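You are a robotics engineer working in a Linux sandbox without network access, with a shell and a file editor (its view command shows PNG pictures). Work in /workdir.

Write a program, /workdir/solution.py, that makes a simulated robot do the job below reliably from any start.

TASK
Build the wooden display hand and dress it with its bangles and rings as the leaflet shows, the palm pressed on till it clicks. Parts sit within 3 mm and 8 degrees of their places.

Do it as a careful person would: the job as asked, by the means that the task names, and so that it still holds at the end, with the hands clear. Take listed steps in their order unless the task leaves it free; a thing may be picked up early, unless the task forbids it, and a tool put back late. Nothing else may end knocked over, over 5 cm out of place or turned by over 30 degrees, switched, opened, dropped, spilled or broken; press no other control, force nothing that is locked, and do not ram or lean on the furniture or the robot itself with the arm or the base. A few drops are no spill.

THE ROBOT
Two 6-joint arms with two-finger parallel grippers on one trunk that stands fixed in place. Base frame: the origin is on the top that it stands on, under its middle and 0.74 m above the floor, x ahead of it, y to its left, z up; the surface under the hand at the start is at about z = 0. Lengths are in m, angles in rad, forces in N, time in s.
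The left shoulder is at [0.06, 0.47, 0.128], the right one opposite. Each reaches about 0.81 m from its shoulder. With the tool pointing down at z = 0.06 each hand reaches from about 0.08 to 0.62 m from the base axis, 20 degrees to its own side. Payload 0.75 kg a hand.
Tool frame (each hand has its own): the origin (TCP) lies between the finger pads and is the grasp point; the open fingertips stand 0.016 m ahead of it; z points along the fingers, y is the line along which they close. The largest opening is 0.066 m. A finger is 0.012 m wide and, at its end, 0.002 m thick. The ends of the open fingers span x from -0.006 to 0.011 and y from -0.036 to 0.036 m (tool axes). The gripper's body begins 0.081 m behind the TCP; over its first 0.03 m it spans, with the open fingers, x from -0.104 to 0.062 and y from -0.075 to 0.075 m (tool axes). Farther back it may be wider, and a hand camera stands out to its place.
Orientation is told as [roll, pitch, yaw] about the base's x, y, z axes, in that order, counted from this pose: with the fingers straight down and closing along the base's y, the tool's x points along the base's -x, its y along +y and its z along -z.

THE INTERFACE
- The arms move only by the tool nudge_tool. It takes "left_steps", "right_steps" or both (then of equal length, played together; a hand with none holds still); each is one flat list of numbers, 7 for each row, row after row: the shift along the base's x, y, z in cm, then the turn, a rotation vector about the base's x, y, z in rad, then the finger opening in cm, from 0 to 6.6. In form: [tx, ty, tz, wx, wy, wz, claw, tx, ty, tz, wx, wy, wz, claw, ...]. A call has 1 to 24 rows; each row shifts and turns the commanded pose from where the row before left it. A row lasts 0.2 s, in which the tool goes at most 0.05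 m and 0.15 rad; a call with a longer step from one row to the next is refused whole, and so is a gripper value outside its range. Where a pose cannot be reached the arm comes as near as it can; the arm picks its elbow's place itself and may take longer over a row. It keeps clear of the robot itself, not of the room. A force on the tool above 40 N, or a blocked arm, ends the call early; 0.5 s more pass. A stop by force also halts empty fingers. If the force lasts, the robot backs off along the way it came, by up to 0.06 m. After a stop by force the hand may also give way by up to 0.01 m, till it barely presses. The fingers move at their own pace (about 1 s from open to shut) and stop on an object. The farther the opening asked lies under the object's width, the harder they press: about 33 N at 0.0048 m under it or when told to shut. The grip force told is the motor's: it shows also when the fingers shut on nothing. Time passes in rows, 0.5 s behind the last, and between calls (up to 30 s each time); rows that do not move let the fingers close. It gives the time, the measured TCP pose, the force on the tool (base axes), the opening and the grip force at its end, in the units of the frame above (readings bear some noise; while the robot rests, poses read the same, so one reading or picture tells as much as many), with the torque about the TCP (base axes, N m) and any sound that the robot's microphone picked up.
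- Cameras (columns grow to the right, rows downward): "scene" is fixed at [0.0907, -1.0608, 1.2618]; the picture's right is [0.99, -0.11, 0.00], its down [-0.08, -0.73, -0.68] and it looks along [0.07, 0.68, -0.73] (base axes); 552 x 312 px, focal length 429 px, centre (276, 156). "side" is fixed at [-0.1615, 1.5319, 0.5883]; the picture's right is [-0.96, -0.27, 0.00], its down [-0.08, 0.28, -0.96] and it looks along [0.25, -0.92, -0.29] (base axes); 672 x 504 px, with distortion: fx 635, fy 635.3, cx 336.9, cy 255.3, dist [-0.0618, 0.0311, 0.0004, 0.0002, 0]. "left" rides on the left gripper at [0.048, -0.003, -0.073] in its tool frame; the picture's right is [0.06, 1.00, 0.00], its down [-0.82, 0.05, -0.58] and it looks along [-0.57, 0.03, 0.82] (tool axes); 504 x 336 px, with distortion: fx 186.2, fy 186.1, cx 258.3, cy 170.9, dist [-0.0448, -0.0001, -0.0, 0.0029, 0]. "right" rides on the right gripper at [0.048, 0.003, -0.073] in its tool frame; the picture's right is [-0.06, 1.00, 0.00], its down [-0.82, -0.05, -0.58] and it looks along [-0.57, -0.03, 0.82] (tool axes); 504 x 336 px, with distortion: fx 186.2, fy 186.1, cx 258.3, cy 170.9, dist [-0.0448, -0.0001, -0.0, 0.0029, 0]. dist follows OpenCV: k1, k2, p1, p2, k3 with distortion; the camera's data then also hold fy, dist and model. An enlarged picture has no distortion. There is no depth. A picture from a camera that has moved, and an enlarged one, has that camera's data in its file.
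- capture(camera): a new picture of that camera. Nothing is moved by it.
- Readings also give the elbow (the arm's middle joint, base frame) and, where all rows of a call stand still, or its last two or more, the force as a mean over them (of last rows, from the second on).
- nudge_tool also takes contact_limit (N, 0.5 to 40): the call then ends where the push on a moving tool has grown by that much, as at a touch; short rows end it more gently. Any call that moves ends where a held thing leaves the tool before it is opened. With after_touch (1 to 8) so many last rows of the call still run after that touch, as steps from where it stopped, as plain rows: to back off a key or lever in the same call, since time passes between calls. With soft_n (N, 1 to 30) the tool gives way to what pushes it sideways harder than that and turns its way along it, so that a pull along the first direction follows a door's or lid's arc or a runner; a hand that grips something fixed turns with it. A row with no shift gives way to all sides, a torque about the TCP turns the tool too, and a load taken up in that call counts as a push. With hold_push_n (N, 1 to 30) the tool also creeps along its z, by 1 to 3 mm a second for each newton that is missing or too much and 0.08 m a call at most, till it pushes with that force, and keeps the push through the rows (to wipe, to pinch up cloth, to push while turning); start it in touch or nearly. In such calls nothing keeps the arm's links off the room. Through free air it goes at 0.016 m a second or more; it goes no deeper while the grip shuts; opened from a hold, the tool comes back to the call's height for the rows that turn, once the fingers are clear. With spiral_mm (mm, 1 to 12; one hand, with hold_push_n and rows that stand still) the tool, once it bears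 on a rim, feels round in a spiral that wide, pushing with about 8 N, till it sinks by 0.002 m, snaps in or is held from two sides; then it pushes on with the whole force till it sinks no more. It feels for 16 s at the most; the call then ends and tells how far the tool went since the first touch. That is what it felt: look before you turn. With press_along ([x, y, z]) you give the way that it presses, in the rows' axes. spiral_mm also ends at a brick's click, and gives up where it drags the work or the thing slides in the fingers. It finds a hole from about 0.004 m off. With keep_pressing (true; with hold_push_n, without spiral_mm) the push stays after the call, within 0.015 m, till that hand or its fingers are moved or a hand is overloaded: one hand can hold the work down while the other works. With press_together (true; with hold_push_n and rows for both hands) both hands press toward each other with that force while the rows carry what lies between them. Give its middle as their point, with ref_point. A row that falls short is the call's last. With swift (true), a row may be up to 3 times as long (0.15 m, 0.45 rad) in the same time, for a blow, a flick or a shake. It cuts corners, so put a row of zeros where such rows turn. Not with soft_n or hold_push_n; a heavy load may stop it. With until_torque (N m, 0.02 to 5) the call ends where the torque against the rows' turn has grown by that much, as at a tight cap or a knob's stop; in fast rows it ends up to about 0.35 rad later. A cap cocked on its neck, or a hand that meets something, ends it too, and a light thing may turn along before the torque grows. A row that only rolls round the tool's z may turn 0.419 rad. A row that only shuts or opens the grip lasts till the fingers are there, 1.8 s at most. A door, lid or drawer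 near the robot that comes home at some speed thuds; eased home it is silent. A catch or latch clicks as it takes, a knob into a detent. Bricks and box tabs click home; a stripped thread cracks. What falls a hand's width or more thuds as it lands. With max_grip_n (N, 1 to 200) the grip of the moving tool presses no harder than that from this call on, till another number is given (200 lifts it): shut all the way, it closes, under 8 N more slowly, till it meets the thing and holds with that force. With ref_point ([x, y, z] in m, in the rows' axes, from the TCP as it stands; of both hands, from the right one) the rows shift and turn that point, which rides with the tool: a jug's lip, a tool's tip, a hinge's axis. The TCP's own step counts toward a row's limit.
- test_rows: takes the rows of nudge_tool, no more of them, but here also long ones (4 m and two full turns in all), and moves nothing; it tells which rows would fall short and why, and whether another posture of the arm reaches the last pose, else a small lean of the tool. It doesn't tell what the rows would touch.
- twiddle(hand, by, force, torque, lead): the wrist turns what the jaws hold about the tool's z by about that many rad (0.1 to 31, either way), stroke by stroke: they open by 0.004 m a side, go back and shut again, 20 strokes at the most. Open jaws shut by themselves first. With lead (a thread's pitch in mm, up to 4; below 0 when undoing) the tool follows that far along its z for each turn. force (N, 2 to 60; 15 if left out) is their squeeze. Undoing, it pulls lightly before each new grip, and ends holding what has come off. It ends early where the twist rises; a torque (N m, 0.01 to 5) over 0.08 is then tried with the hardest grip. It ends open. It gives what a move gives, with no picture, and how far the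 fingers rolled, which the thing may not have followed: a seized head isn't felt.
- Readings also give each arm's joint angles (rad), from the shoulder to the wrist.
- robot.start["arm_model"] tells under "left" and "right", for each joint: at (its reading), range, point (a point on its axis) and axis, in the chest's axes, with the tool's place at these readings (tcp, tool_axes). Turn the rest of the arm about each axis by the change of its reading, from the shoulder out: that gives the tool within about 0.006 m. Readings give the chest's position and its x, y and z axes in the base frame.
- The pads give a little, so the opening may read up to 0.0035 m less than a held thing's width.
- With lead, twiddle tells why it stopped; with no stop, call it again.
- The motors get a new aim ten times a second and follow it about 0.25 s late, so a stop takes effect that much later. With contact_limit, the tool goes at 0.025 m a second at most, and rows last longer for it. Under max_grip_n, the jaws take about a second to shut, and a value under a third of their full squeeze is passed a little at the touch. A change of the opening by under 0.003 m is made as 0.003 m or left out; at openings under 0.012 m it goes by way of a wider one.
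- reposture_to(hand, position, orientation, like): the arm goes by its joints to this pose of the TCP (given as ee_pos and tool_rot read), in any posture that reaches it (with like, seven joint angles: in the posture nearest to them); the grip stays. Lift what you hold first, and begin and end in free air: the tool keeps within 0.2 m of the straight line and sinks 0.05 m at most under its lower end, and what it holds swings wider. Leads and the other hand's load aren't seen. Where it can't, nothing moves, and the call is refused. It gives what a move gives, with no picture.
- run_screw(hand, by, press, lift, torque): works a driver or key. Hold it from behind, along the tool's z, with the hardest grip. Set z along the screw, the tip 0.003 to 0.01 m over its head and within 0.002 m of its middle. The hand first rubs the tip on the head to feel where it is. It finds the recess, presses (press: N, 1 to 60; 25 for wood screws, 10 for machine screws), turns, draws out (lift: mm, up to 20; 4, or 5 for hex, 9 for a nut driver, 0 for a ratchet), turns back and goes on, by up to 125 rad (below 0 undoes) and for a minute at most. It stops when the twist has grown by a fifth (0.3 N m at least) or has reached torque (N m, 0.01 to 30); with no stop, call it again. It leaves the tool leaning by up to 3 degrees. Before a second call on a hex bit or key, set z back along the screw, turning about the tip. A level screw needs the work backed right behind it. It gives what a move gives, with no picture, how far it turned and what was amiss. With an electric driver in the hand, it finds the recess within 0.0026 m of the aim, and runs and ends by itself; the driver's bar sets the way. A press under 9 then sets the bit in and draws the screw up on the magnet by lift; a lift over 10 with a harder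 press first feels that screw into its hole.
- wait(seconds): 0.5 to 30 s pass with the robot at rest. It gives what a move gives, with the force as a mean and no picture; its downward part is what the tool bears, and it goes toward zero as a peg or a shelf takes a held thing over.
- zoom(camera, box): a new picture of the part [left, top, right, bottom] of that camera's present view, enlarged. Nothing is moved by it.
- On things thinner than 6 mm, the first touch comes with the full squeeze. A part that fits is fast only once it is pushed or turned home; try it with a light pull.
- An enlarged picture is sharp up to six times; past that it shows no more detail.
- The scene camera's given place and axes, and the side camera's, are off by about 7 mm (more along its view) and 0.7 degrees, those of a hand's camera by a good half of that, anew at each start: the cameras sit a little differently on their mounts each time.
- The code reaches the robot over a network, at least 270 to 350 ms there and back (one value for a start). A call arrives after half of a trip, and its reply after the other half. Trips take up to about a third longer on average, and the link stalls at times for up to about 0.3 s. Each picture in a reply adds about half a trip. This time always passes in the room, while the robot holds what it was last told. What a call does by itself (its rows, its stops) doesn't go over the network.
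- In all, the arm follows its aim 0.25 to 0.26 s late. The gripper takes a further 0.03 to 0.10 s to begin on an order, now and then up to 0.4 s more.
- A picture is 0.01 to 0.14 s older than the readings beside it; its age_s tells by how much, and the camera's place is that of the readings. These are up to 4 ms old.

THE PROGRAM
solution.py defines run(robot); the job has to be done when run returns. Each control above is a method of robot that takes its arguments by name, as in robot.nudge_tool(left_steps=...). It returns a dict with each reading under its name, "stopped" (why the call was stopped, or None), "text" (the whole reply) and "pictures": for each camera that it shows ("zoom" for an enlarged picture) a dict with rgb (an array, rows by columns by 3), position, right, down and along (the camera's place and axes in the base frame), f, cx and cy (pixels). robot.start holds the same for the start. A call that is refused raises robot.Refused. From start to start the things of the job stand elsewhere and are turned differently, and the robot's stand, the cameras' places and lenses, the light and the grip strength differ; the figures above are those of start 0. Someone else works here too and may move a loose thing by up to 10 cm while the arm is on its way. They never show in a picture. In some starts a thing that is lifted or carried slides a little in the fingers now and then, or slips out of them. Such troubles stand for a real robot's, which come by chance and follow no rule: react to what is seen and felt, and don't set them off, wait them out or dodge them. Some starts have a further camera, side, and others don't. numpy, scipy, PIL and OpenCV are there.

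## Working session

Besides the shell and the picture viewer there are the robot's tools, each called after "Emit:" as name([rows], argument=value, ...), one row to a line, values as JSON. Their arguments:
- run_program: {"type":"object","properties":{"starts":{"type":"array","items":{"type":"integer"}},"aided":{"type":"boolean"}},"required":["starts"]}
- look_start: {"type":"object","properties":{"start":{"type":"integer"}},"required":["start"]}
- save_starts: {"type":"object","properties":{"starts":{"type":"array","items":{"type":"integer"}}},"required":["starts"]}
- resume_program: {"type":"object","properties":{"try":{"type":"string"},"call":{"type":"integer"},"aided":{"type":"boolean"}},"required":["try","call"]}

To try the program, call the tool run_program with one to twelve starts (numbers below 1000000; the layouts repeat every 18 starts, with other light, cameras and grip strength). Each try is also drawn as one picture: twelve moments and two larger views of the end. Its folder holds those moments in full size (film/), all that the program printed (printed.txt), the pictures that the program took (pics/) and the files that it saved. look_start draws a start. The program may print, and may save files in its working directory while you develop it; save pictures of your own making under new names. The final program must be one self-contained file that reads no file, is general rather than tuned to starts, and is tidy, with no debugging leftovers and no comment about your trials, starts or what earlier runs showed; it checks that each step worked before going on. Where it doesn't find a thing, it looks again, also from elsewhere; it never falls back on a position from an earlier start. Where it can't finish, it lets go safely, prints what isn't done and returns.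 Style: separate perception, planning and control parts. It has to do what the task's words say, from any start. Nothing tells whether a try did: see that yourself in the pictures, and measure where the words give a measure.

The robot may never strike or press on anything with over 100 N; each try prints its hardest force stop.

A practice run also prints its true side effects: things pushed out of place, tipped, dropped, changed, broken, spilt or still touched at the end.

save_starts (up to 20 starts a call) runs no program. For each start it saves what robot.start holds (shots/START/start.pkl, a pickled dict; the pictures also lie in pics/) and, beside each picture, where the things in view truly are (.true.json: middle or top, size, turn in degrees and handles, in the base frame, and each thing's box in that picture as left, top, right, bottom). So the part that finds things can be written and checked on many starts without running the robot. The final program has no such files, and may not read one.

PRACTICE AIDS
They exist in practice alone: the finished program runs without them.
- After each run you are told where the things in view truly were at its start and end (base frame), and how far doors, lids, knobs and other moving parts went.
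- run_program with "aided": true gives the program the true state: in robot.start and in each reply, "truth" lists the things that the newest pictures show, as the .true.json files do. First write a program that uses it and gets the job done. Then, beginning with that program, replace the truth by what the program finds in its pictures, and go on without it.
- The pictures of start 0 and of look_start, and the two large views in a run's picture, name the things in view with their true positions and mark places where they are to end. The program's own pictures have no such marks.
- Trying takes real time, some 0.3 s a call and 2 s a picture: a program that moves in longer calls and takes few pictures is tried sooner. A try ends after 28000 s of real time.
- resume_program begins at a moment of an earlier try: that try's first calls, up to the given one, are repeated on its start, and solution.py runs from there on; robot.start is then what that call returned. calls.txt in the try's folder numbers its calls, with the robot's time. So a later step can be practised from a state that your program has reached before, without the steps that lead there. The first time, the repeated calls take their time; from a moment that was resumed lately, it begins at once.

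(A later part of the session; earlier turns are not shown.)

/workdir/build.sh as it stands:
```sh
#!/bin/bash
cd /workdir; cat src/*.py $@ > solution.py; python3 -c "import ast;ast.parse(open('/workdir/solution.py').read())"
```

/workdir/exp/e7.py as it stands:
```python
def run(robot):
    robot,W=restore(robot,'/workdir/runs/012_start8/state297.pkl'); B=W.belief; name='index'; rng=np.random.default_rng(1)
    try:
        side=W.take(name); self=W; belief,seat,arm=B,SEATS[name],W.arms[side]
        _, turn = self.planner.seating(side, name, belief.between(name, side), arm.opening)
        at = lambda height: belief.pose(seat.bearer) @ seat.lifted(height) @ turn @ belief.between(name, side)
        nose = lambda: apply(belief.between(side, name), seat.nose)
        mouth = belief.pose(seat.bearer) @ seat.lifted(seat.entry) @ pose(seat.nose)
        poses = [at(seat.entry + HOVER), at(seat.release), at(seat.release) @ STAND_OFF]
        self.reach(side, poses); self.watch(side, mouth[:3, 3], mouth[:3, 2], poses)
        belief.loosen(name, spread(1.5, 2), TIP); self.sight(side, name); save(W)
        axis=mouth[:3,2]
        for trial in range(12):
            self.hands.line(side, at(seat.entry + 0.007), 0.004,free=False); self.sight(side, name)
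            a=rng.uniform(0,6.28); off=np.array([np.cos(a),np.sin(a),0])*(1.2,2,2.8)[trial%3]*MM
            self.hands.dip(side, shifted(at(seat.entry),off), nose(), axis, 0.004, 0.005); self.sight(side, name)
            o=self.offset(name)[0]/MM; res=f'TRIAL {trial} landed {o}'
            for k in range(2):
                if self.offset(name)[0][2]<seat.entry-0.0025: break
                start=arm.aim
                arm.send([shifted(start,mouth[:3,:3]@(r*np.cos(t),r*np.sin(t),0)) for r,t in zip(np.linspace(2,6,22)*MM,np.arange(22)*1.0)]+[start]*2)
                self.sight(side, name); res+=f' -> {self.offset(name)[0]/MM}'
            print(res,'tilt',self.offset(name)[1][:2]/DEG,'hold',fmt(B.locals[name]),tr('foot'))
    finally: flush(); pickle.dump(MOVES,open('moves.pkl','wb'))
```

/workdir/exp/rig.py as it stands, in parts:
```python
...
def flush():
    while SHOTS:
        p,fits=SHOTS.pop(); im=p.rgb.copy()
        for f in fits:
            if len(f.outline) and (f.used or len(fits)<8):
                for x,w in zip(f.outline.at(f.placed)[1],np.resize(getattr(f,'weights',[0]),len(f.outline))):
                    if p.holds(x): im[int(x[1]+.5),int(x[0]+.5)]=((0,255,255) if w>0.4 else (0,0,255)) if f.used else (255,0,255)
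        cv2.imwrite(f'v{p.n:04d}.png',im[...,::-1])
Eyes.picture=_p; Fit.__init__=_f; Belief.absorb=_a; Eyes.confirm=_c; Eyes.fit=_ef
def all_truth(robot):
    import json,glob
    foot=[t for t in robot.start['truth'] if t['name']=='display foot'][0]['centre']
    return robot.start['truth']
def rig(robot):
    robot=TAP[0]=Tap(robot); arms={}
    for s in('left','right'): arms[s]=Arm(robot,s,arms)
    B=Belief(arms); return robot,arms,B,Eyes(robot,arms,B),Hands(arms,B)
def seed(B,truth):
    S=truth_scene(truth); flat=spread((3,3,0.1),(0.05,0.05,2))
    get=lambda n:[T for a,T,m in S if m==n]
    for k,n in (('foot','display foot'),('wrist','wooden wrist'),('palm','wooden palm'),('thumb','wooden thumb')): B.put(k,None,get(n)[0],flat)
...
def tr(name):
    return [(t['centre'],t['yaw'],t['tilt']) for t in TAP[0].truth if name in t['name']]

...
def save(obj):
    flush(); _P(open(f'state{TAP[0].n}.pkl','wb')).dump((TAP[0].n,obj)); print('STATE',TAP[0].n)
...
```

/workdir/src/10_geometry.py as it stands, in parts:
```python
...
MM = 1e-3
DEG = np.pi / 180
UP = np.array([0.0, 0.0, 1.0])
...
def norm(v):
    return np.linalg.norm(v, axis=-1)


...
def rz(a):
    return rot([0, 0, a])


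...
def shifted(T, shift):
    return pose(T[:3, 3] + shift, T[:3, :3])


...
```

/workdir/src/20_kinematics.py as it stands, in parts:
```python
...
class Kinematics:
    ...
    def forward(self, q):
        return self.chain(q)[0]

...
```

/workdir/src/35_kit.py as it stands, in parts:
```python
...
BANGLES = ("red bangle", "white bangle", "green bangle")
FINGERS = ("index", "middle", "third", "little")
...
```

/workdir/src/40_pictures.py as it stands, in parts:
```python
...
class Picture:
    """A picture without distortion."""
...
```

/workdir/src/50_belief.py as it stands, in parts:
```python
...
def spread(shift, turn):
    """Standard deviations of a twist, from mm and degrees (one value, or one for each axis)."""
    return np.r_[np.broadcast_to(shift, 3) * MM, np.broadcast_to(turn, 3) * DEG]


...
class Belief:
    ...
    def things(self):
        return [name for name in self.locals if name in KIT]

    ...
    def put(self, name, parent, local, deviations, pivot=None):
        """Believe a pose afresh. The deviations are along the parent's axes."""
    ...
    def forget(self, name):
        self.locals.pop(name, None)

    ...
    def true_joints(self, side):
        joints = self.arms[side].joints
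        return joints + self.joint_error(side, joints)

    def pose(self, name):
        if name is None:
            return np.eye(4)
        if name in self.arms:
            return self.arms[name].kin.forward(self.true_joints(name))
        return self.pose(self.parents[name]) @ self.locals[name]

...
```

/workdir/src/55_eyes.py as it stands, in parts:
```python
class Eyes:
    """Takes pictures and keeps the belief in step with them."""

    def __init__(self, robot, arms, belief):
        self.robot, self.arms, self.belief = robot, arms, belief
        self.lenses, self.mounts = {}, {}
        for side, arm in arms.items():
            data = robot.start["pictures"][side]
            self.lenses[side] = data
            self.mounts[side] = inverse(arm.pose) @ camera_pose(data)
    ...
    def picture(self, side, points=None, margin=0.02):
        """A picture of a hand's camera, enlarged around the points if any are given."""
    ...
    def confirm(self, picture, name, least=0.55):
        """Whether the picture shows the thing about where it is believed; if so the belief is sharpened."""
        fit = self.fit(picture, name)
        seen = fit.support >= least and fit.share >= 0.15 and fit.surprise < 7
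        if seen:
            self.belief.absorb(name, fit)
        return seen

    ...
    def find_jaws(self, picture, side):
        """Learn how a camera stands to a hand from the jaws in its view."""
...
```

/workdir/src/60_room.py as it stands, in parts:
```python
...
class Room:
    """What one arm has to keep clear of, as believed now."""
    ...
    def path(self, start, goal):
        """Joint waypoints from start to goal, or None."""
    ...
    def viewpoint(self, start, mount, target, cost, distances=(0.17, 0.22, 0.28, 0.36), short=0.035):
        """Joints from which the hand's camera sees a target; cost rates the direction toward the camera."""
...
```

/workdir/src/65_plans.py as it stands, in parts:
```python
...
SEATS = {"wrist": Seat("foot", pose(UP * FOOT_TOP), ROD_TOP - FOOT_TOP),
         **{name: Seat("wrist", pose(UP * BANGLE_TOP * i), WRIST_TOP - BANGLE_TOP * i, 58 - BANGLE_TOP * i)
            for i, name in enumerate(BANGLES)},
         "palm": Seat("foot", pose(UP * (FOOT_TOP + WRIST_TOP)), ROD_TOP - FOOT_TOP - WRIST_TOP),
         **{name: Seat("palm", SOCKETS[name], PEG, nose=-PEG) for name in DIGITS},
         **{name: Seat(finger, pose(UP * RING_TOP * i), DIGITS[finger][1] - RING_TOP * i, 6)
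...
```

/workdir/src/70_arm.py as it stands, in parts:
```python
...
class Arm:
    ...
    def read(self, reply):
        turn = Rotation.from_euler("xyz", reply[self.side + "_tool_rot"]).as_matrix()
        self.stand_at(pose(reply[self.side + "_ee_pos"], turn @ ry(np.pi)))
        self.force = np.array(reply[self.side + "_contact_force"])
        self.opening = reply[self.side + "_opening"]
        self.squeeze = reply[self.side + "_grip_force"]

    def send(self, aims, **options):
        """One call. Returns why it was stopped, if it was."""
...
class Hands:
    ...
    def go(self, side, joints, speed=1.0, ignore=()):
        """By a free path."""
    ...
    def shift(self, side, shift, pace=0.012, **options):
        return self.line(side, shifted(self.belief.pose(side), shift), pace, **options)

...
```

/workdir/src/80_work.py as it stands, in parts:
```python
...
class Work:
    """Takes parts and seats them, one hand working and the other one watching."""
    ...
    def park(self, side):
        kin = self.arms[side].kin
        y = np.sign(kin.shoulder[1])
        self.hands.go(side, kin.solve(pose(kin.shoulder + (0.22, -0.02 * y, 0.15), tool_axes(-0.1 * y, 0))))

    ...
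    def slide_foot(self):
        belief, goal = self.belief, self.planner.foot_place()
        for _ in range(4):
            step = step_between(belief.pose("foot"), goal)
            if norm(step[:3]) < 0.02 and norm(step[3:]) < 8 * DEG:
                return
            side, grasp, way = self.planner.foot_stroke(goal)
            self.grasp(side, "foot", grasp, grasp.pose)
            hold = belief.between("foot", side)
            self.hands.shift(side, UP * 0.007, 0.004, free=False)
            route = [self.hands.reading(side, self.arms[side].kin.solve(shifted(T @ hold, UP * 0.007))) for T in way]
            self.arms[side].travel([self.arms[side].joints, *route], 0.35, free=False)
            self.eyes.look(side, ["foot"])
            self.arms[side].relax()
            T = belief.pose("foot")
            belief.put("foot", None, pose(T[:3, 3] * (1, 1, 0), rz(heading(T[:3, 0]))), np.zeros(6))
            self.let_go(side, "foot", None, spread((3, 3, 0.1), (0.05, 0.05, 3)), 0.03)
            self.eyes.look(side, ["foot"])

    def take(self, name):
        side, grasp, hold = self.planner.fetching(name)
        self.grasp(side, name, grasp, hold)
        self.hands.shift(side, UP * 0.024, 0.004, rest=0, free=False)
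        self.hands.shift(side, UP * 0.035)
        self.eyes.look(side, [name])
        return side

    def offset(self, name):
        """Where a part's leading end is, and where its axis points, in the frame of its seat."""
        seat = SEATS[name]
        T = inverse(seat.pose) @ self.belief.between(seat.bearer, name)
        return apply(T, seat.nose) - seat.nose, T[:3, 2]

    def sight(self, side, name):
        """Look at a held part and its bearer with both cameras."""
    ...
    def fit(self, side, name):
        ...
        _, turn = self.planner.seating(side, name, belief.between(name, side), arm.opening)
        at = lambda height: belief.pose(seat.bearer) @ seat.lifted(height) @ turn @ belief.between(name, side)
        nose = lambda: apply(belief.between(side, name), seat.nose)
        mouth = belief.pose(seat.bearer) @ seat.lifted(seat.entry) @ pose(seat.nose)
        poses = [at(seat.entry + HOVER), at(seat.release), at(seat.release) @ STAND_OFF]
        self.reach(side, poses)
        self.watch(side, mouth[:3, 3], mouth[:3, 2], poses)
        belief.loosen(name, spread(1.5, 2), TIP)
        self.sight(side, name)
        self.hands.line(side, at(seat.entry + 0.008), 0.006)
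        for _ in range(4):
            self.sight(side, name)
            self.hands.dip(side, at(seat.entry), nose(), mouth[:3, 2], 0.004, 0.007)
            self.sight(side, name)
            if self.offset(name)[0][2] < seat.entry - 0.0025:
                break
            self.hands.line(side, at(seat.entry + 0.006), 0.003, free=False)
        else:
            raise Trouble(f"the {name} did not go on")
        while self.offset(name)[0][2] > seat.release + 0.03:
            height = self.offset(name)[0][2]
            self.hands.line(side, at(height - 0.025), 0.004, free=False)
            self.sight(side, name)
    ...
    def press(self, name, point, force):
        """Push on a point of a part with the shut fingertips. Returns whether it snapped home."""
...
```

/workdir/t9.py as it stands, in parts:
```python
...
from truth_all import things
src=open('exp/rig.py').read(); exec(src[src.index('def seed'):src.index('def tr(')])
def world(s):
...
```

View /workdir/tmp/m.png

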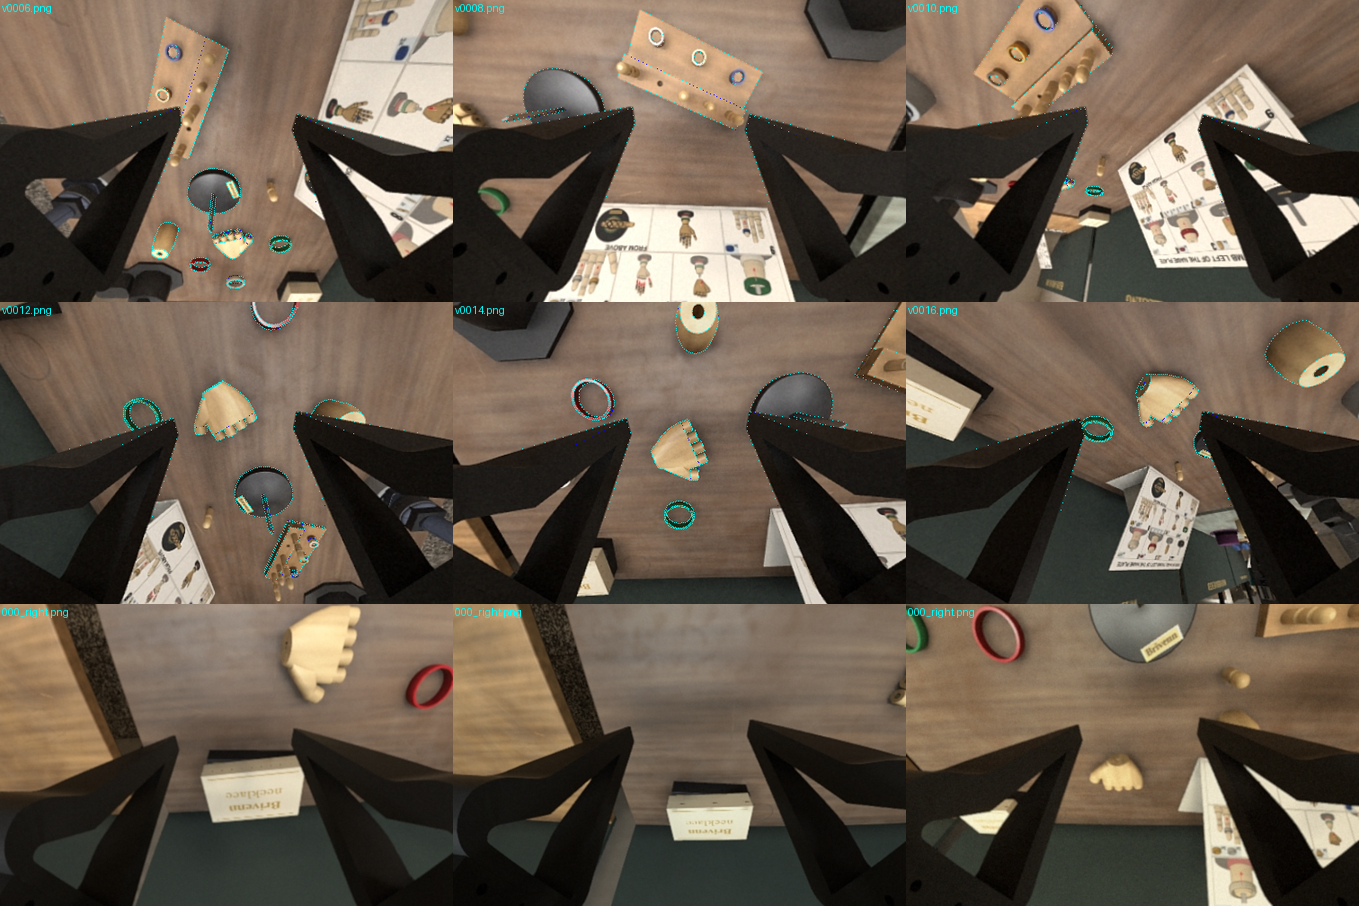

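```bash
cd /workdir
python3 - <<'E'
s=open('src/80_work.py').read()
s=s.replace('''            self.sight(side, name)
            if self.offset(name)[0][2] < seat.entry - 0.0025:
                break
''','''            self.sight(side, name)
            if self.offset(name)[0][2] > seat.entry - 0.0025 and norm(self.offset(name)[0][:2]) < 0.0023:
                self.hands.wiggle(side, mouth[:3, :3])
                self.sight(side, name)
            if self.offset(name)[0][2] < seat.entry - 0.0025:
                break
''').replace("for _ in range(4):\n            self.sight","for _ in range(6):\n            self.sight").replace("0.004, 0.007)","0.004, 0.0055)")
open('src/80_work.py','w').write(s)
s=open('src/70_arm.py').read()
s=s.rstrip()+'''

    def wiggle(self, side, axes):
        """Circle the aim about the third axis, so that a chamfer slides off the rim that it bears on."""
        arm = self.arms[side]
        circles = [axes @ rz(1.05 * i)[:, 0] * radius for i, radius in enumerate(np.linspace(2, 4.8, 15) * MM)]
        arm.send([shifted(arm.aim, shift) for shift in (*circles, 0, 0)])


'''
open('src/70_arm.py','w').write(s)
s=open('exp/rig.py').read()
a=s.index('def all_truth'); b=s.index('def rig(')
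s=s[:a]+'''def all_truth(robot):
    import glob; sys.path.insert(0,'/workdir'); from truth_all import things
    have=[int(d.split('/')[-1]) for d in glob.glob('/workdir/shots/*')]; T=list(robot.start['truth'])
    same=lambda t,u:u['name']==t['name'] and norm(np.array(u['centre'])-t['centre'])<0.006
    lay=max(range(18),key=lambda s:sum(any(same(t,u) for u in T) for t in things(s)))
    for s in have:
        if s%18==lay:
            for t in things(s):
                if not any(same(t,u) for u in T): T.append(t)
    return T
'''+s[b:]
open('exp/rig.py','w').write(s)
E
cat > exp/e5.py <<'E'
def run(robot):
    robot,arms,B,E,H=rig(robot); seed(B,all_truth(robot)); W=Work(arms,B,E)
    try:
        for s,y in (('right',-1),('left',1)):
            print(E.find_jaws(Picture(robot.start['pictures'][s],s+' camera'),s))
            H.shift(s,UP*0.05,0.03); W.park(s)
        for s,y in (('left',1),('right',-1)):
            for P in ((0.25,0.42),(0.45,0.3),(0.3,0.08),(0.12,0.15)):
                q=Room(B,s).viewpoint(B.true_joints(s),B.locals[s+' camera'],np.array((P[0],P[1]*y,0)),lambda way:3*abs(way[2]-0.9),(0.36,0.42))
                if q is None: print('no view'); continue
                H.go(s,q)
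                p=E.picture(s); print('SURVEY',robot.n,E.find_jaws(p,s))
                for t in robot.truth:
                    if t['name']=='leaflet' and 'leaflet' not in B: B.put('leaflet',None,pose((*t['centre'][:2],0),rz(t['yaw']*DEG)),spread(3,1))
                for n in ('foot','board','palm','wrist',*BANGLES): E.confirm(p,n)
            print('errors',B.errors[s][:6]/DEG); W.park(s)
        print('===== foot'); W.slide_foot(); print('TRUE',tr('foot'))
        for name in SEATS:
            print('=====',name); save(W)
            s=W.take(name); W.fit(s,name); print('TRUE',tr(name.split()[-1] if name not in FINGERS else 'finger'),tr('foot'),'offset',W.offset(name)[0]/MM)
            if name=='palm': print('PRESS',W.press('palm',np.array((-0.005,0,0.092)),31))
    except Exception as e:
        import traceback; traceback.print_exc(file=sys.stdout)
        for s in arms: E.picture(s)
        print(' '*1500); print('FAILED',repr(e))
    else: print(' '*1500)
    finally: flush(); pickle.dump(MOVES,open('moves.pkl','wb'))
E
cat > t16.py <<'E'
from t9 import *
B,E=world(8); B.forget('leaflet')
for s,y in (('left',1),('right',-1)):
  for P in ((0.25,0.42),(0.45,0.3),(0.3,0.08),(0.12,0.15)):
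    t=time.time();q=Room(B,s,alone=True).viewpoint(B.true_joints(s),B.locals[s+' camera'],np.array((P[0],P[1]*y,0)),lambda way:3*abs(way[2]-0.9),(0.36,0.42))
    print(s,P,q,None if q is None else B.arms[s].kin.forward(q)[:3,3],time.time()-t)
print(B.arms['left'].kin.low,B.arms['left'].kin.high)
E
python3 t16.py; ./build.sh exp/rig.py exp/e5.py
```

```text
left (0.25, 0.42) [-0.866 -0.06   1.654  0.185  2.038 -0.633] [0.245 0.303 0.251] 0.1366291046142578
left (0.45, 0.3) [-0.655 -0.034  1.509  0.12   1.594 -1.023] [0.362 0.268 0.261] 0.13984417915344238
left (0.3, 0.08) [-1.185 -0.006  1.476  0.089  1.563 -0.685] [0.219 0.127 0.261] 0.1371169090270996
left (0.12, 0.15) [-0.727  0.285  1.319 -0.545  2.035 -0.7  ] [0.258 0.17  0.24 ] 0.13245916366577148
right (0.25, 0.42) [ 0.869 -0.065  1.655 -0.184  2.042  0.634] [ 0.244 -0.303  0.252] 0.13314223289489746
right (0.45, 0.3) [ 0.695  0.063  1.391 -0.136  1.653  1.317] [ 0.371 -0.246  0.261] 0.13279390335083008
right (0.3, 0.08) [ 1.281  0.175  1.243 -0.136  1.686  1.29 ] [ 0.204 -0.08   0.261] 0.1320018768310547
right (0.12, 0.15) [ 1.769 -0.252  1.738 -0.139  1.635  1.42 ] [ 0.031 -0.185  0.261] 0.1351761817932129
[-2.994 -1.755  0.446 -2.994  0.2   -2.994] [2.994 1.162 3.047 2.994 2.139 2.994]
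```

Emit:
run_program(starts=[0,1,2,3,4,5,6,7,10,12,14,15], aided=true)

```text
start 0: the program ran to its end; ended at 296 s after 187 calls; force stops 0; side effects: show palm is still touched; picture: runs/016_start0/film.png
truly, at the start (base frame, m): display foot middle [0.314, 0.021, 0.06], turned 60.0 degrees; wooden wrist middle [0.111, 0.251, 0.038], turned -161.0 degrees; resin bangle middle [0.403, -0.148, 0.008], turned -28.0 degrees; resin bangle middle [0.165, -0.046, 0.008], turned 79.0 degrees; resin bangle middle [0.2, -0.257, 0.008], turned -170.0 degrees; wooden thumb middle [0.072, 0.034, 0.032], turned 154.0 degrees; medium wooden finger middle [0.255, 0.349, 0.049], turned -62.0 degrees; long wooden finger middle [0.295, 0.273, 0.056], turned -62.0 degrees; medium wooden finger middle [0.335, 0.197, 0.049], turned -62.0 degrees; short wooden finger middle [0.275, 0.311, 0.041], turned -62.0 degrees; band ring middle [0.243, 0.245, 0.023], turned -62.0 degrees; band ring middle [0.276, 0.184, 0.023], turned -62.0 degrees; band ring middle [0.21, 0.307, 0.023], turned -62.0 degrees; wooden palm middle [0.36, -0.349, 0.015], turned 178.0 degrees; necklace case middle [0.56, -0.44, 0.053], turned -87.0 degrees; necklace case middle [0.56, -0.44, 0.018], turned -94.0 degrees
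truly, at the end (base frame, m): display foot middle [0.314, 0.021, 0.06], turned 60.0 degrees; wooden wrist middle [0.313, 0.022, 0.058], turned -155.0 degrees; resin bangle middle [0.313, 0.021, 0.028], turned 5.0 degrees; resin bangle middle [0.313, 0.021, 0.043], turned 63.0 degrees; resin bangle middle [0.313, 0.023, 0.058], turned 164.0 degrees; wooden thumb middle [0.072, 0.034, 0.032], turned 154.0 degrees; medium wooden finger middle [0.255, 0.349, 0.049], turned -62.0 degrees; long wooden finger middle [0.295, 0.273, 0.056], turned -62.0 degrees; medium wooden finger middle [0.335, 0.197, 0.049], turned -62.0 degrees; short wooden finger middle [0.275, 0.311, 0.041], turned -62.0 degrees; band ring middle [0.243, 0.245, 0.023], turned -62.0 degrees; band ring middle [0.276, 0.184, 0.023], turned -62.0 degrees; band ring middle [0.21, 0.307, 0.023], turned -62.0 degrees; wooden palm middle [0.361, -0.349, 0.066], turned 178.0 degrees; necklace case middle [0.56, -0.44, 0.053], turned -87.0 degrees; necklace case middle [0.56, -0.44, 0.018], turned -94.0 degrees
ur 1.5 d [-0.4 -2.5 -2.4] -> [73.7 32.4 46.3] [-76.9 -71.1  32.4]
Traceback (most recent call last):
  File "solution.py", line 1604, in run
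    s=W.take(name); W.fit(s,name); print('TRUE',tr(name.split()[-1] if name not in FINGERS else 'finger'),tr('foot'),'offset',W.offset(name)[0]/MM)
                    ~~~~~^^^^^^^^
  File "solution.py", line 1431, in fit
    poses = [at(seat.entry + HOVER), at(seat.release), at(seat.release) @ STAND_OFF]
             ~~^^^^^^^^^^^^^^^^^^^^
  File "solution.py", line 1428, in <lambda>
    at = lambda height: belief.pose(seat.bearer) @ seat.lifted(height) @ turn @ belief.between(name, side)
                        ~~~~~~~~~~~~~~~~~~~~~~~~~~~~~~~~~~~~~~~~~~~~~~~^~~~~~
ValueError: matmul: Input operand 1 does not have enough dimensions (has 0, gufunc core with signature (n?,k),(k,m?)->(n?,m?) requires 1)
                                                                                                                                                                                                                                                                                                                                                                                                                                                                                                                                                                                                                                                                                                                                                                                                                                                                                                                                                                                                                                                                                                                                                                                                                                                                                                                                                                                                                                                                                                                                                            
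FAILED ValueError('matmul: Input operand 1 does not have enough dimensions (has 0, gufunc core with signature (n?,k),(k,m?)->(n?,m?) requires 1)')

start 1: the program ran to its end; ended at 56 s after 28 calls; force stops 0; side effects: none; picture: runs/016_start1/film.png
truly, at the start (base frame, m): display foot middle [0.351, 0.036, 0.06], turned 15.0 degrees; wooden wrist middle [0.184, -0.035, 0.038], turned -27.0 degrees; resin bangle middle [0.181, -0.344, 0.008], turned 95.0 degrees; resin bangle middle [0.182, -0.195, 0.008], turned -2.0 degrees; resin bangle middle [0.566, -0.181, 0.008], turned -139.0 degrees; wooden thumb middle [0.396, 0.196, 0.032], turned 31.0 degrees; medium wooden finger middle [0.275, 0.348, 0.049], turned -73.0 degrees; long wooden finger middle [0.3, 0.266, 0.056], turned -73.0 degrees; medium wooden finger middle [0.325, 0.183, 0.049], turned -73.0 degrees; short wooden finger middle [0.288, 0.307, 0.041], turned -73.0 degrees; band ring middle [0.244, 0.249, 0.023], turned -73.0 degrees; band ring middle [0.264, 0.182, 0.023], turned -73.0 degrees; band ring middle [0.223, 0.316, 0.023], turned -73.0 degrees; wooden palm middle [0.381, -0.104, 0.015], turned -14.0 degrees; necklace case middle [0.66, -0.44, 0.053], turned -87.0 degrees; leaflet middle [0.584, 0.372, 0.133], turned -97.0 degrees
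truly, at the end (base frame, m): display foot middle [0.4, 0.052, 0.06], turned 15.0 degrees; wooden wrist middle [0.184, -0.035, 0.038], turned -27.0 degrees; resin bangle middle [0.181, -0.344, 0.008], turned 95.0 degrees; resin bangle middle [0.182, -0.195, 0.008], turned -2.0 degrees; resin bangle middle [0.566, -0.181, 0.008], turned -139.0 degrees; wooden thumb middle [0.396, 0.196, 0.032], turned 31.0 degrees; medium wooden finger middle [0.275, 0.348, 0.049], turned -73.0 degrees; long wooden finger middle [0.3, 0.266, 0.056], turned -73.0 degrees; medium wooden finger middle [0.325, 0.183, 0.049], turned -73.0 degrees; short wooden finger middle [0.288, 0.307, 0.041], turned -73.0 degrees; band ring middle [0.244, 0.249, 0.023], turned -73.0 degrees; band ring middle [0.264, 0.182, 0.023], turned -73.0 degrees; band ring middle [0.223, 0.316, 0.023], turned -73.0 degrees; wooden palm middle [0.381, -0.104, 0.015], turned -14.0 degrees; peg board middle [0.268, 0.256, 0.012], turned -73.0 degrees; leaflet middle [0.584, 0.372, 0.133], turned -97.0 degrees
81.8 -196.5   -0.1] [ 0.   0.  -2.3]
errors [ 0.8  0.2 -0.4 -2.6  0.6 -0.3]
  [23] 47s r park.go.travel rows 17 F [-0.1  1.  -6. ] lead [ -4 -15 -15  -1   2   0] op 66.0/0
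===== foot
  [24] 51s l reach.go.travel rows 13 F [-9.3  6.8 -6.5] lead [ -3   0 -24  -2   5   5] op 45.0/0
  [25] 54s l reach.go.travel rows 12 F [ 10.6 -16.    3. ] lead [  0 -46  -4  -4   3   2] op 45.0/0
    [26] l foot: NO sup 0.08 sh 0.98 sur 1.7 d [ 4.9  2.7 -1.5] -> [351.1  36.8  -0.1] [-0.   0.  15.3]
Traceback (most recent call last):
  File "solution.py", line 1601, in run
    print('===== foot'); W.slide_foot(); print('TRUE',tr('foot'))
                         ~~~~~~~~~~~~^^
  File "solution.py", line 1386, in slide_foot
    self.grasp(side, "foot", grasp, grasp.pose)
    ~~~~~~~~~~^^^^^^^^^^^^^^^^^^^^^^^^^^^^^^^^^
  File "solution.py", line 1358, in grasp
    raise Trouble(f"the {name} is not where it was")
<run_path>.Trouble: the foot is not where it was
                                                                                                                                                                                                                                                                                                                                                                                                                                                                                                                                                                                                                                                                                                                                                                                                                                                                                                                                                                                                                                                                                                                                                                                                                                                                                                                                                                                                                                                                                                                                                            
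FAILED Trouble('the foot is not where it was')

start 2: the program ran to its end; ended at 799 s after 534 calls; force stops 0; side effects: show third is still touched; picture: runs/016_start2/film.png
truly, at the start (base frame, m): display foot middle [0.25, -0.135, 0.06], turned 120.0 degrees; wooden wrist middle [0.421, 0.023, 0.038], turned -9.0 degrees; resin bangle middle [0.271, -0.339, 0.008], turned 88.0 degrees; resin bangle middle [0.152, -0.315, 0.008], turned 41.0 degrees; resin bangle middle [0.24, -0.496, 0.008], turned -83.0 degrees; wooden thumb middle [0.333, -0.008, 0.032], turned 85.0 degrees; medium wooden finger middle [0.241, 0.212, 0.049], turned -82.0 degrees; long wooden finger middle [0.253, 0.127, 0.056], turned -82.0 degrees; medium wooden finger middle [0.265, 0.041, 0.049], turned -82.0 degrees; short wooden finger middle [0.247, 0.169, 0.041], turned -82.0 degrees; band ring middle [0.195, 0.118, 0.023], turned -82.0 degrees; band ring middle [0.204, 0.049, 0.023], turned -82.0 degrees; band ring middle [0.185, 0.188, 0.023], turned -82.0 degrees; wooden palm middle [0.535, -0.2, 0.015], turned 92.0 degrees; peg board middle [0.22, 0.122, 0.012], turned -82.0 degrees; leaflet middle [0.616, 0.178, 0.133], turned -97.0 degrees
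truly, at the end (base frame, m): display foot middle [0.173, -0.087, 0.06], turned -122.0 degrees; wooden wrist middle [0.173, -0.088, 0.058], turned -51.0 degrees; resin bangle middle [0.172, -0.089, 0.028], turned 92.0 degrees; resin bangle middle [0.173, -0.089, 0.043], turned -19.0 degrees; resin bangle middle [0.171, -0.088, 0.058], turned -70.0 degrees; wooden thumb middle [0.252, -0.008, 0.01], turned -90.0 degrees; medium wooden finger middle [0.196, 0.031, 0.016], turned -95.0 degrees; long wooden finger middle [0.225, -0.073, 0.028], turned -175.0 degrees; medium wooden finger middle [0.271, 0.044, 0.05], turned -81.0 degrees; short wooden finger middle [0.248, 0.169, 0.041], turned -81.0 degrees; band ring middle [0.196, 0.118, 0.024], turned -81.0 degrees; band ring middle [0.207, 0.05, 0.024], turned -80.0 degrees; band ring middle [0.186, 0.187, 0.024], turned -81.0 degrees; wooden palm middle [0.31, -0.138, 0.015], turned 136.0 degrees; peg board middle [0.221, 0.122, 0.013], turned -81.0 degrees; leaflet middle [0.616, 0.178, 0.133], turned -97.0 degrees
4.5] lead [ 10 -36 -60 -56  21  49] op 29.8/0
  [529] 794s r take.grasp.settle rows 2 F [-1.8 -1.4 -5.8] lead [ 11 -35 -63 -57  20  47] op 29.8/0
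  [530] 795s r take.grasp.settle rows 2 F [-2.4 -3.2 -4.4] lead [ 10 -34 -55 -52  15  48] op 29.8/0
  [531] 796s r take.grasp.settle rows 2 F [10.1 12.  -2. ] lead [  7 -35 -42 -55  18  50] op 29.8/0
  [532] 798s r take.grasp.grip rows 1 F [ 4.3  8.1 -0.1] lead [  8 -27 -46 -64  15  51] op 0.0/26
Traceback (most recent call last):
  File "solution.py", line 1604, in run
    s=W.take(name); W.fit(s,name); print('TRUE',tr(name.split()[-1] if name not in FINGERS else 'finger'),tr('foot'),'offset',W.offset(name)[0]/MM)
  File "solution.py", line 1400, in take
    self.grasp(side, name, grasp, hold)
    ~~~~~~~~~~^^^^^^^^^^^^^^^^^^^^^^^^^
  File "solution.py", line 1370, in grasp
    raise Trouble(f"the jaws did not close on the {name}")
<run_path>.Trouble: the jaws did not close on the third
                                                                                                                                                                                                                                                                                                                                                                                                                                                                                                                                                                                                                                                                                                                                                                                                                                                                                                                                                                                                                                                                                                                                                                                                                                                                                                                                                                                                                                                                                                                                                            
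FAILED Trouble('the jaws did not close on the third')

start 3: the program ran to its end; ended at 103 s after 56 calls; force stops 0; side effects: show foot is still touched; picture: runs/016_start3/film.png
truly, at the start (base frame, m): display foot middle [0.137, 0.081, 0.06], turned -85.0 degrees; wooden wrist middle [0.009, -0.197, 0.038], turned -32.0 degrees; resin bangle middle [0.122, -0.268, 0.008], turned 136.0 degrees; resin bangle middle [0.294, 0.079, 0.008], turned 52.0 degrees; resin bangle middle [0.248, -0.265, 0.008], turned -51.0 degrees; wooden thumb middle [0.0, 0.23, 0.032], turned 144.0 degrees; medium wooden finger middle [0.325, 0.372, 0.049], turned -119.0 degrees; long wooden finger middle [0.284, 0.297, 0.056], turned -119.0 degrees; medium wooden finger middle [0.243, 0.221, 0.049], turned -119.0 degrees; short wooden finger middle [0.305, 0.334, 0.041], turned -119.0 degrees; band ring middle [0.232, 0.325, 0.023], turned -119.0 degrees; band ring middle [0.199, 0.264, 0.023], turned -119.0 degrees; band ring middle [0.266, 0.386, 0.023], turned -119.0 degrees; wooden palm middle [0.14, -0.067, 0.015], turned 163.0 degrees; peg board middle [0.255, 0.313, 0.012], turned -119.0 degrees; necklace case middle [0.56, -0.39, 0.053], turned -87.0 degrees
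truly, at the end (base frame, m): display foot middle [0.169, 0.092, 0.06], turned -148.0 degrees; wooden wrist middle [0.009, -0.197, 0.038], turned -32.0 degrees; resin bangle middle [0.122, -0.268, 0.008], turned 136.0 degrees; resin bangle middle [0.294, 0.079, 0.008], turned 52.0 degrees; resin bangle middle [0.248, -0.265, 0.008], turned -51.0 degrees; wooden thumb middle [0.0, 0.23, 0.032], turned 144.0 degrees; medium wooden finger middle [0.325, 0.372, 0.049], turned -119.0 degrees; long wooden finger middle [0.284, 0.297, 0.056], turned -119.0 degrees; medium wooden finger middle [0.243, 0.221, 0.049], turned -119.0 degrees; short wooden finger middle [0.305, 0.334, 0.041], turned -119.0 degrees; band ring middle [0.232, 0.325, 0.023], turned -119.0 degrees; band ring middle [0.199, 0.264, 0.023], turned -119.0 degrees; band ring middle [0.266, 0.386, 0.023], turned -119.0 degrees; wooden palm middle [0.14, -0.067, 0.015], turned 163.0 degrees; peg board middle [0.255, 0.313, 0.012], turned -119.0 degrees; leaflet middle [0.501, 0.254, 0.133], turned -99.0 degrees
.3 -0.6] lead [ -5 -66 -43   4  83  -8] op 29.7/0
  [51] 98s l slide_foot.grasp.settle rows 2 F [-0.7  1.4 -4.7] lead [ -4 -69 -53   2  77  -4] op 29.7/0
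  [52] 99s l slide_foot.grasp.settle rows 2 F [ 1.8 -6.7 -2.1] lead [ -4 -68 -41   5  81 -11] op 29.7/0
  [53] 100s l slide_foot.grasp.settle rows 2 F [ 2.1 -4.1 -3. ] lead [ -4 -68 -40   4  76  -8] op 29.7/0
  [54] 102s l slide_foot.grasp.grip rows 1 F [ 0.8 -6.8 -0.2] lead [ -4 -67 -39   6  79   2] op 9.2/33
Traceback (most recent call last):
  File "solution.py", line 1601, in run
    print('===== foot'); W.slide_foot(); print('TRUE',tr('foot'))
                         ~~~~~~~~~~~~^^
  File "solution.py", line 1386, in slide_foot
    self.grasp(side, "foot", grasp, grasp.pose)
    ~~~~~~~~~~^^^^^^^^^^^^^^^^^^^^^^^^^^^^^^^^^
  File "solution.py", line 1370, in grasp
    raise Trouble(f"the jaws did not close on the {name}")
<run_path>.Trouble: the jaws did not close on the foot
                                                                                                                                                                                                                                                                                                                                                                                                                                                                                                                                                                                                                                                                                                                                                                                                                                                                                                                                                                                                                                                                                                                                                                                                                                                                                                                                                                                                                                                                                                                                                            
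FAILED Trouble('the jaws did not close on the foot')

start 4: the program ran to its end; ended at 484 s after 285 calls; force stops 0; side effects: show palm is still touched; picture: runs/016_start4/film.png
truly, at the start (base frame, m): display foot middle [0.284, 0.135, 0.06], turned 26.0 degrees; wooden wrist middle [0.054, -0.096, 0.038], turned -174.0 degrees; resin bangle middle [0.239, -0.295, 0.008], turned 58.0 degrees; resin bangle middle [0.375, -0.046, 0.008], turned 154.0 degrees; resin bangle middle [0.5, -0.198, 0.008], turned 145.0 degrees; wooden thumb middle [0.345, 0.472, 0.032], turned 150.0 degrees; medium wooden finger middle [0.278, 0.473, 0.049], turned -87.0 degrees; long wooden finger middle [0.283, 0.387, 0.056], turned -87.0 degrees; medium wooden finger middle [0.288, 0.301, 0.049], turned -87.0 degrees; short wooden finger middle [0.281, 0.43, 0.041], turned -87.0 degrees; band ring middle [0.224, 0.384, 0.023], turned -87.0 degrees; band ring middle [0.228, 0.314, 0.023], turned -87.0 degrees; band ring middle [0.22, 0.454, 0.023], turned -87.0 degrees; wooden palm middle [0.076, -0.208, 0.015], turned -11.0 degrees; peg board middle [0.249, 0.385, 0.012], turned -87.0 degrees; leaflet middle [0.632, 0.41, 0.133], turned -91.0 degrees
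truly, at the end (base frame, m): display foot middle [0.284, 0.131, 0.06], turned 69.0 degrees; wooden wrist middle [0.284, 0.131, 0.058], turned -71.0 degrees; resin bangle middle [0.285, 0.131, 0.028], turned -61.0 degrees; resin bangle middle [0.285, 0.131, 0.043], turned -153.0 degrees; resin bangle middle [0.283, 0.132, 0.058], turned 119.0 degrees; wooden thumb middle [0.345, 0.472, 0.032], turned 150.0 degrees; medium wooden finger middle [0.278, 0.473, 0.049], turned -87.0 degrees; long wooden finger middle [0.283, 0.387, 0.056], turned -87.0 degrees; medium wooden finger middle [0.288, 0.301, 0.049], turned -87.0 degrees; short wooden finger middle [0.281, 0.43, 0.041], turned -87.0 degrees; band ring middle [0.224, 0.384, 0.023], turned -87.0 degrees; band ring middle [0.228, 0.314, 0.023], turned -87.0 degrees; band ring middle [0.22, 0.454, 0.023], turned -87.0 degrees; wooden palm middle [0.297, 0.132, 0.172], turned 164.0 degrees; peg board middle [0.249, 0.385, 0.012], turned -87.0 degrees; leaflet middle [0.632, 0.41, 0.133], turned -91.0 degrees
sh 0.08 sur 1.3 d [-0.2 -0.3 -0.1] -> [284.  136.7  -0.1] [  0.4   0.1 165.5]
    [281] l wrist: ok sup 0.91 sh 0.41 sur 0.3 d [ 0.   0.  -0.1] -> [ 0.2  0.9 20.9] [ -0.3   1.  116.7]
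    [281] l palm: ok sup 0.83 sh 0.85 sur 3.9 d [ 1.5 -2.9  2.3] -> [64.8 32.8 60.1] [-72.  -85.   24.2]
    [282] r palm: ok sup 0.73 sh 0.70 sur 1.2 d [ 0.4 -0.1  0.3] -> [64.6 33.2 60.2] [-71.9 -85.3  24.3]
  OFFSET palm before [-2.8 -0.6 22.5] now [-1.2 -3.3 24.8] tilt [-3.6  1.4] entry 25
  [283] 482s r fit.line rows 6 F [ 1.6  1.3 -7.3] lead [  3 -58 -14   5   7   3] op 21.8/31
Traceback (most recent call last):
  File "solution.py", line 1604, in run
    s=W.take(name); W.fit(s,name); print('TRUE',tr(name.split()[-1] if name not in FINGERS else 'finger'),tr('foot'),'offset',W.offset(name)[0]/MM)
                    ~~~~~^^^^^^^^
  File "solution.py", line 1448, in fit
    raise Trouble(f"the {name} did not go on")
<run_path>.Trouble: the palm did not go on
                                                                                                                                                                                                                                                                                                                                                                                                                                                                                                                                                                                                                                                                                                                                                                                                                                                                                                                                                                                                                                                                                                                                                                                                                                                                                                                                                                                                                                                                                                                                                            
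FAILED Trouble('the palm did not go on')

start 5: the program ran to its end; ended at 420 s after 277 calls; force stops 0; side effects: show palm is still touched; picture: runs/016_start5/film.png
truly, at the start (base frame, m): display foot middle [0.185, -0.065, 0.06], turned 97.0 degrees; wooden wrist middle [0.234, -0.205, 0.038], turned -51.0 degrees; resin bangle middle [0.052, -0.318, 0.008], turned 128.0 degrees; resin bangle middle [0.245, -0.323, 0.008], turned -88.0 degrees; resin bangle middle [0.389, -0.204, 0.008], turned 6.0 degrees; wooden thumb middle [0.325, 0.06, 0.032], turned -42.0 degrees; medium wooden finger middle [0.171, 0.287, 0.049], turned -76.0 degrees; long wooden finger middle [0.192, 0.203, 0.056], turned -76.0 degrees; medium wooden finger middle [0.214, 0.12, 0.049], turned -76.0 degrees; short wooden finger middle [0.181, 0.245, 0.041], turned -76.0 degrees; band ring middle [0.135, 0.189, 0.023], turned -76.0 degrees; band ring middle [0.152, 0.121, 0.023], turned -76.0 degrees; band ring middle [0.117, 0.256, 0.023], turned -76.0 degrees; wooden palm middle [0.011, -0.127, 0.015], turned 22.0 degrees; leaflet middle [0.518, 0.241, 0.133], turned -98.0 degrees; peg board middle [0.16, 0.195, 0.012], turned -76.0 degrees
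truly, at the end (base frame, m): display foot middle [0.234, -0.01, 0.06], turned 134.0 degrees; wooden wrist middle [0.235, -0.009, 0.058], turned -22.0 degrees; resin bangle middle [0.234, -0.01, 0.028], turned 142.0 degrees; resin bangle middle [0.234, -0.009, 0.043], turned -145.0 degrees; resin bangle middle [0.236, -0.008, 0.058], turned -29.0 degrees; wooden thumb middle [0.325, 0.06, 0.032], turned -42.0 degrees; medium wooden finger middle [0.171, 0.287, 0.049], turned -76.0 degrees; long wooden finger middle [0.192, 0.203, 0.056], turned -76.0 degrees; medium wooden finger middle [0.214, 0.12, 0.049], turned -76.0 degrees; short wooden finger middle [0.181, 0.245, 0.041], turned -76.0 degrees; band ring middle [0.135, 0.189, 0.023], turned -76.0 degrees; band ring middle [0.152, 0.121, 0.023], turned -76.0 degrees; band ring middle [0.117, 0.256, 0.023], turned -76.0 degrees; wooden palm middle [0.247, -0.011, 0.172], turned 167.0 degrees; peg board middle [0.16, 0.195, 0.012], turned -76.0 degrees; leaflet middle [0.518, 0.241, 0.133], turned -98.0 degrees
00 sh 0.09 sur 2.0 d [ 1. -0. -0.] -> [231.9  -7.7  -0.2] [ -1.1  -1.6 167.7]
    [273] l wrist: ok sup 0.96 sh 0.56 sur 0.3 d [-0.1 -0.1 -0.1] -> [ 0.2 -0.7 20.7] [ -0.3  -0.9 164.9]
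    [273] l palm: ok sup 0.94 sh 0.88 sur 3.4 d [ 1.5 -1.9  2.1] -> [67.1 33.1 60. ] [-70.  -84.7  24.6]
    [274] r palm: ok sup 0.82 sh 0.73 sur 1.5 d [-0.1 -0.4  0.3] -> [66.7 32.9 60.2] [-70.2 -84.9  24.3]
  OFFSET palm before [-1.3  0.8 21.8] now [-0.1 -1.5 23.7] tilt [-3.8  0.2] entry 25
  [275] 419s r fit.line rows 6 F [ 1.2 -0.9 -7.6] lead [  7 -37 -19  -3 -11   8] op 21.7/32
Traceback (most recent call last):
  File "solution.py", line 1604, in run
    s=W.take(name); W.fit(s,name); print('TRUE',tr(name.split()[-1] if name not in FINGERS else 'finger'),tr('foot'),'offset',W.offset(name)[0]/MM)
                    ~~~~~^^^^^^^^
  File "solution.py", line 1448, in fit
    raise Trouble(f"the {name} did not go on")
<run_path>.Trouble: the palm did not go on
                                                                                                                                                                                                                                                                                                                                                                                                                                                                                                                                                                                                                                                                                                                                                                                                                                                                                                                                                                                                                                                                                                                                                                                                                                                                                                                                                                                                                                                                                                                                                            
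FAILED Trouble('the palm did not go on')

start 6: the program ran to its end; ended at 451 s after 286 calls; force stops 0; side effects: show palm is still touched; picture: runs/016_start6/film.png
truly, at the start (base frame, m): display foot middle [0.185, -0.031, 0.06], turned -89.0 degrees; wooden wrist middle [-0.074, -0.072, 0.038], turned -87.0 degrees; resin bangle middle [0.153, -0.339, 0.008], turned -11.0 degrees; resin bangle middle [0.189, -0.239, 0.008], turned 5.0 degrees; resin bangle middle [0.346, -0.082, 0.008], turned -105.0 degrees; wooden thumb middle [0.316, 0.057, 0.032], turned -28.0 degrees; medium wooden finger middle [0.309, 0.357, 0.049], turned -101.0 degrees; long wooden finger middle [0.293, 0.273, 0.056], turned -101.0 degrees; medium wooden finger middle [0.277, 0.188, 0.049], turned -101.0 degrees; short wooden finger middle [0.301, 0.315, 0.041], turned -101.0 degrees; band ring middle [0.235, 0.284, 0.023], turned -101.0 degrees; band ring middle [0.222, 0.215, 0.023], turned -101.0 degrees; band ring middle [0.248, 0.353, 0.023], turned -101.0 degrees; wooden palm middle [0.342, -0.377, 0.015], turned 111.0 degrees; necklace case middle [0.56, -0.44, 0.053], turned -87.0 degrees; necklace case middle [0.56, -0.44, 0.018], turned -94.0 degrees
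truly, at the end (base frame, m): display foot middle [0.197, 0.026, 0.06], turned -150.0 degrees; wooden wrist middle [0.197, 0.025, 0.058], turned -21.0 degrees; resin bangle middle [0.197, 0.026, 0.028], turned 47.0 degrees; resin bangle middle [0.198, 0.023, 0.043], turned -13.0 degrees; resin bangle middle [0.198, 0.027, 0.058], turned -162.0 degrees; wooden thumb middle [0.316, 0.057, 0.032], turned -28.0 degrees; medium wooden finger middle [0.309, 0.357, 0.049], turned -101.0 degrees; long wooden finger middle [0.293, 0.273, 0.056], turned -101.0 degrees; medium wooden finger middle [0.277, 0.188, 0.049], turned -101.0 degrees; short wooden finger middle [0.301, 0.315, 0.041], turned -101.0 degrees; band ring middle [0.235, 0.284, 0.023], turned -101.0 degrees; band ring middle [0.222, 0.215, 0.023], turned -101.0 degrees; band ring middle [0.248, 0.353, 0.023], turned -101.0 degrees; wooden palm middle [0.21, 0.024, 0.171], turned 178.0 degrees; peg board middle [0.26, 0.279, 0.012], turned -101.0 degrees; leaflet middle [0.513, 0.202, 0.133], turned -94.0 degrees
t.wiggle rows 17 F [-5.5 -5.7  2.1] lead [  3 -12  -5  -3  -6 -16] op 21.6/32
    [282] l wrist: ok sup 0.84 sh 0.34 sur 0.3 d [-0.  -0.1 -0.1] -> [-0.1  0.4 20.8] [  0.4  -1.  152.8]
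    [282] l palm: ok sup 0.93 sh 0.94 sur 3.3 d [ 1.5 -2.5  1.5] -> [64.8 33.1 59.8] [-72.6 -85.9  23.7]
    [283] r palm: ok sup 0.71 sh 0.68 sur 1.6 d [-0.2 -0.5  0.4] -> [64.2 32.9 60. ] [-72.9 -85.9  23.5]
  OFFSET palm before [-1.5 -0.4 23.1] now [-0.2 -3.3 24.6] tilt [-3.3  1.3] entry 25
  [284] 450s r fit.line rows 5 F [ 0.  -1.4 -7.1] lead [  4 -44 -18   6  -2  10] op 21.6/33
Traceback (most recent call last):
  File "solution.py", line 1604, in run
    s=W.take(name); W.fit(s,name); print('TRUE',tr(name.split()[-1] if name not in FINGERS else 'finger'),tr('foot'),'offset',W.offset(name)[0]/MM)
                    ~~~~~^^^^^^^^
  File "solution.py", line 1448, in fit
    raise Trouble(f"the {name} did not go on")
<run_path>.Trouble: the palm did not go on
                                                                                                                                                                                                                                                                                                                                                                                                                                                                                                                                                                                                                                                                                                                                                                                                                                                                                                                                                                                                                                                                                                                                                                                                                                                                                                                                                                                                                                                                                                                                                            
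FAILED Trouble('the palm did not go on')

start 7: the program ran to its end; ended at 90 s after 49 calls; force stops 0; side effects: show foot is still touched; picture: runs/016_start7/film.png
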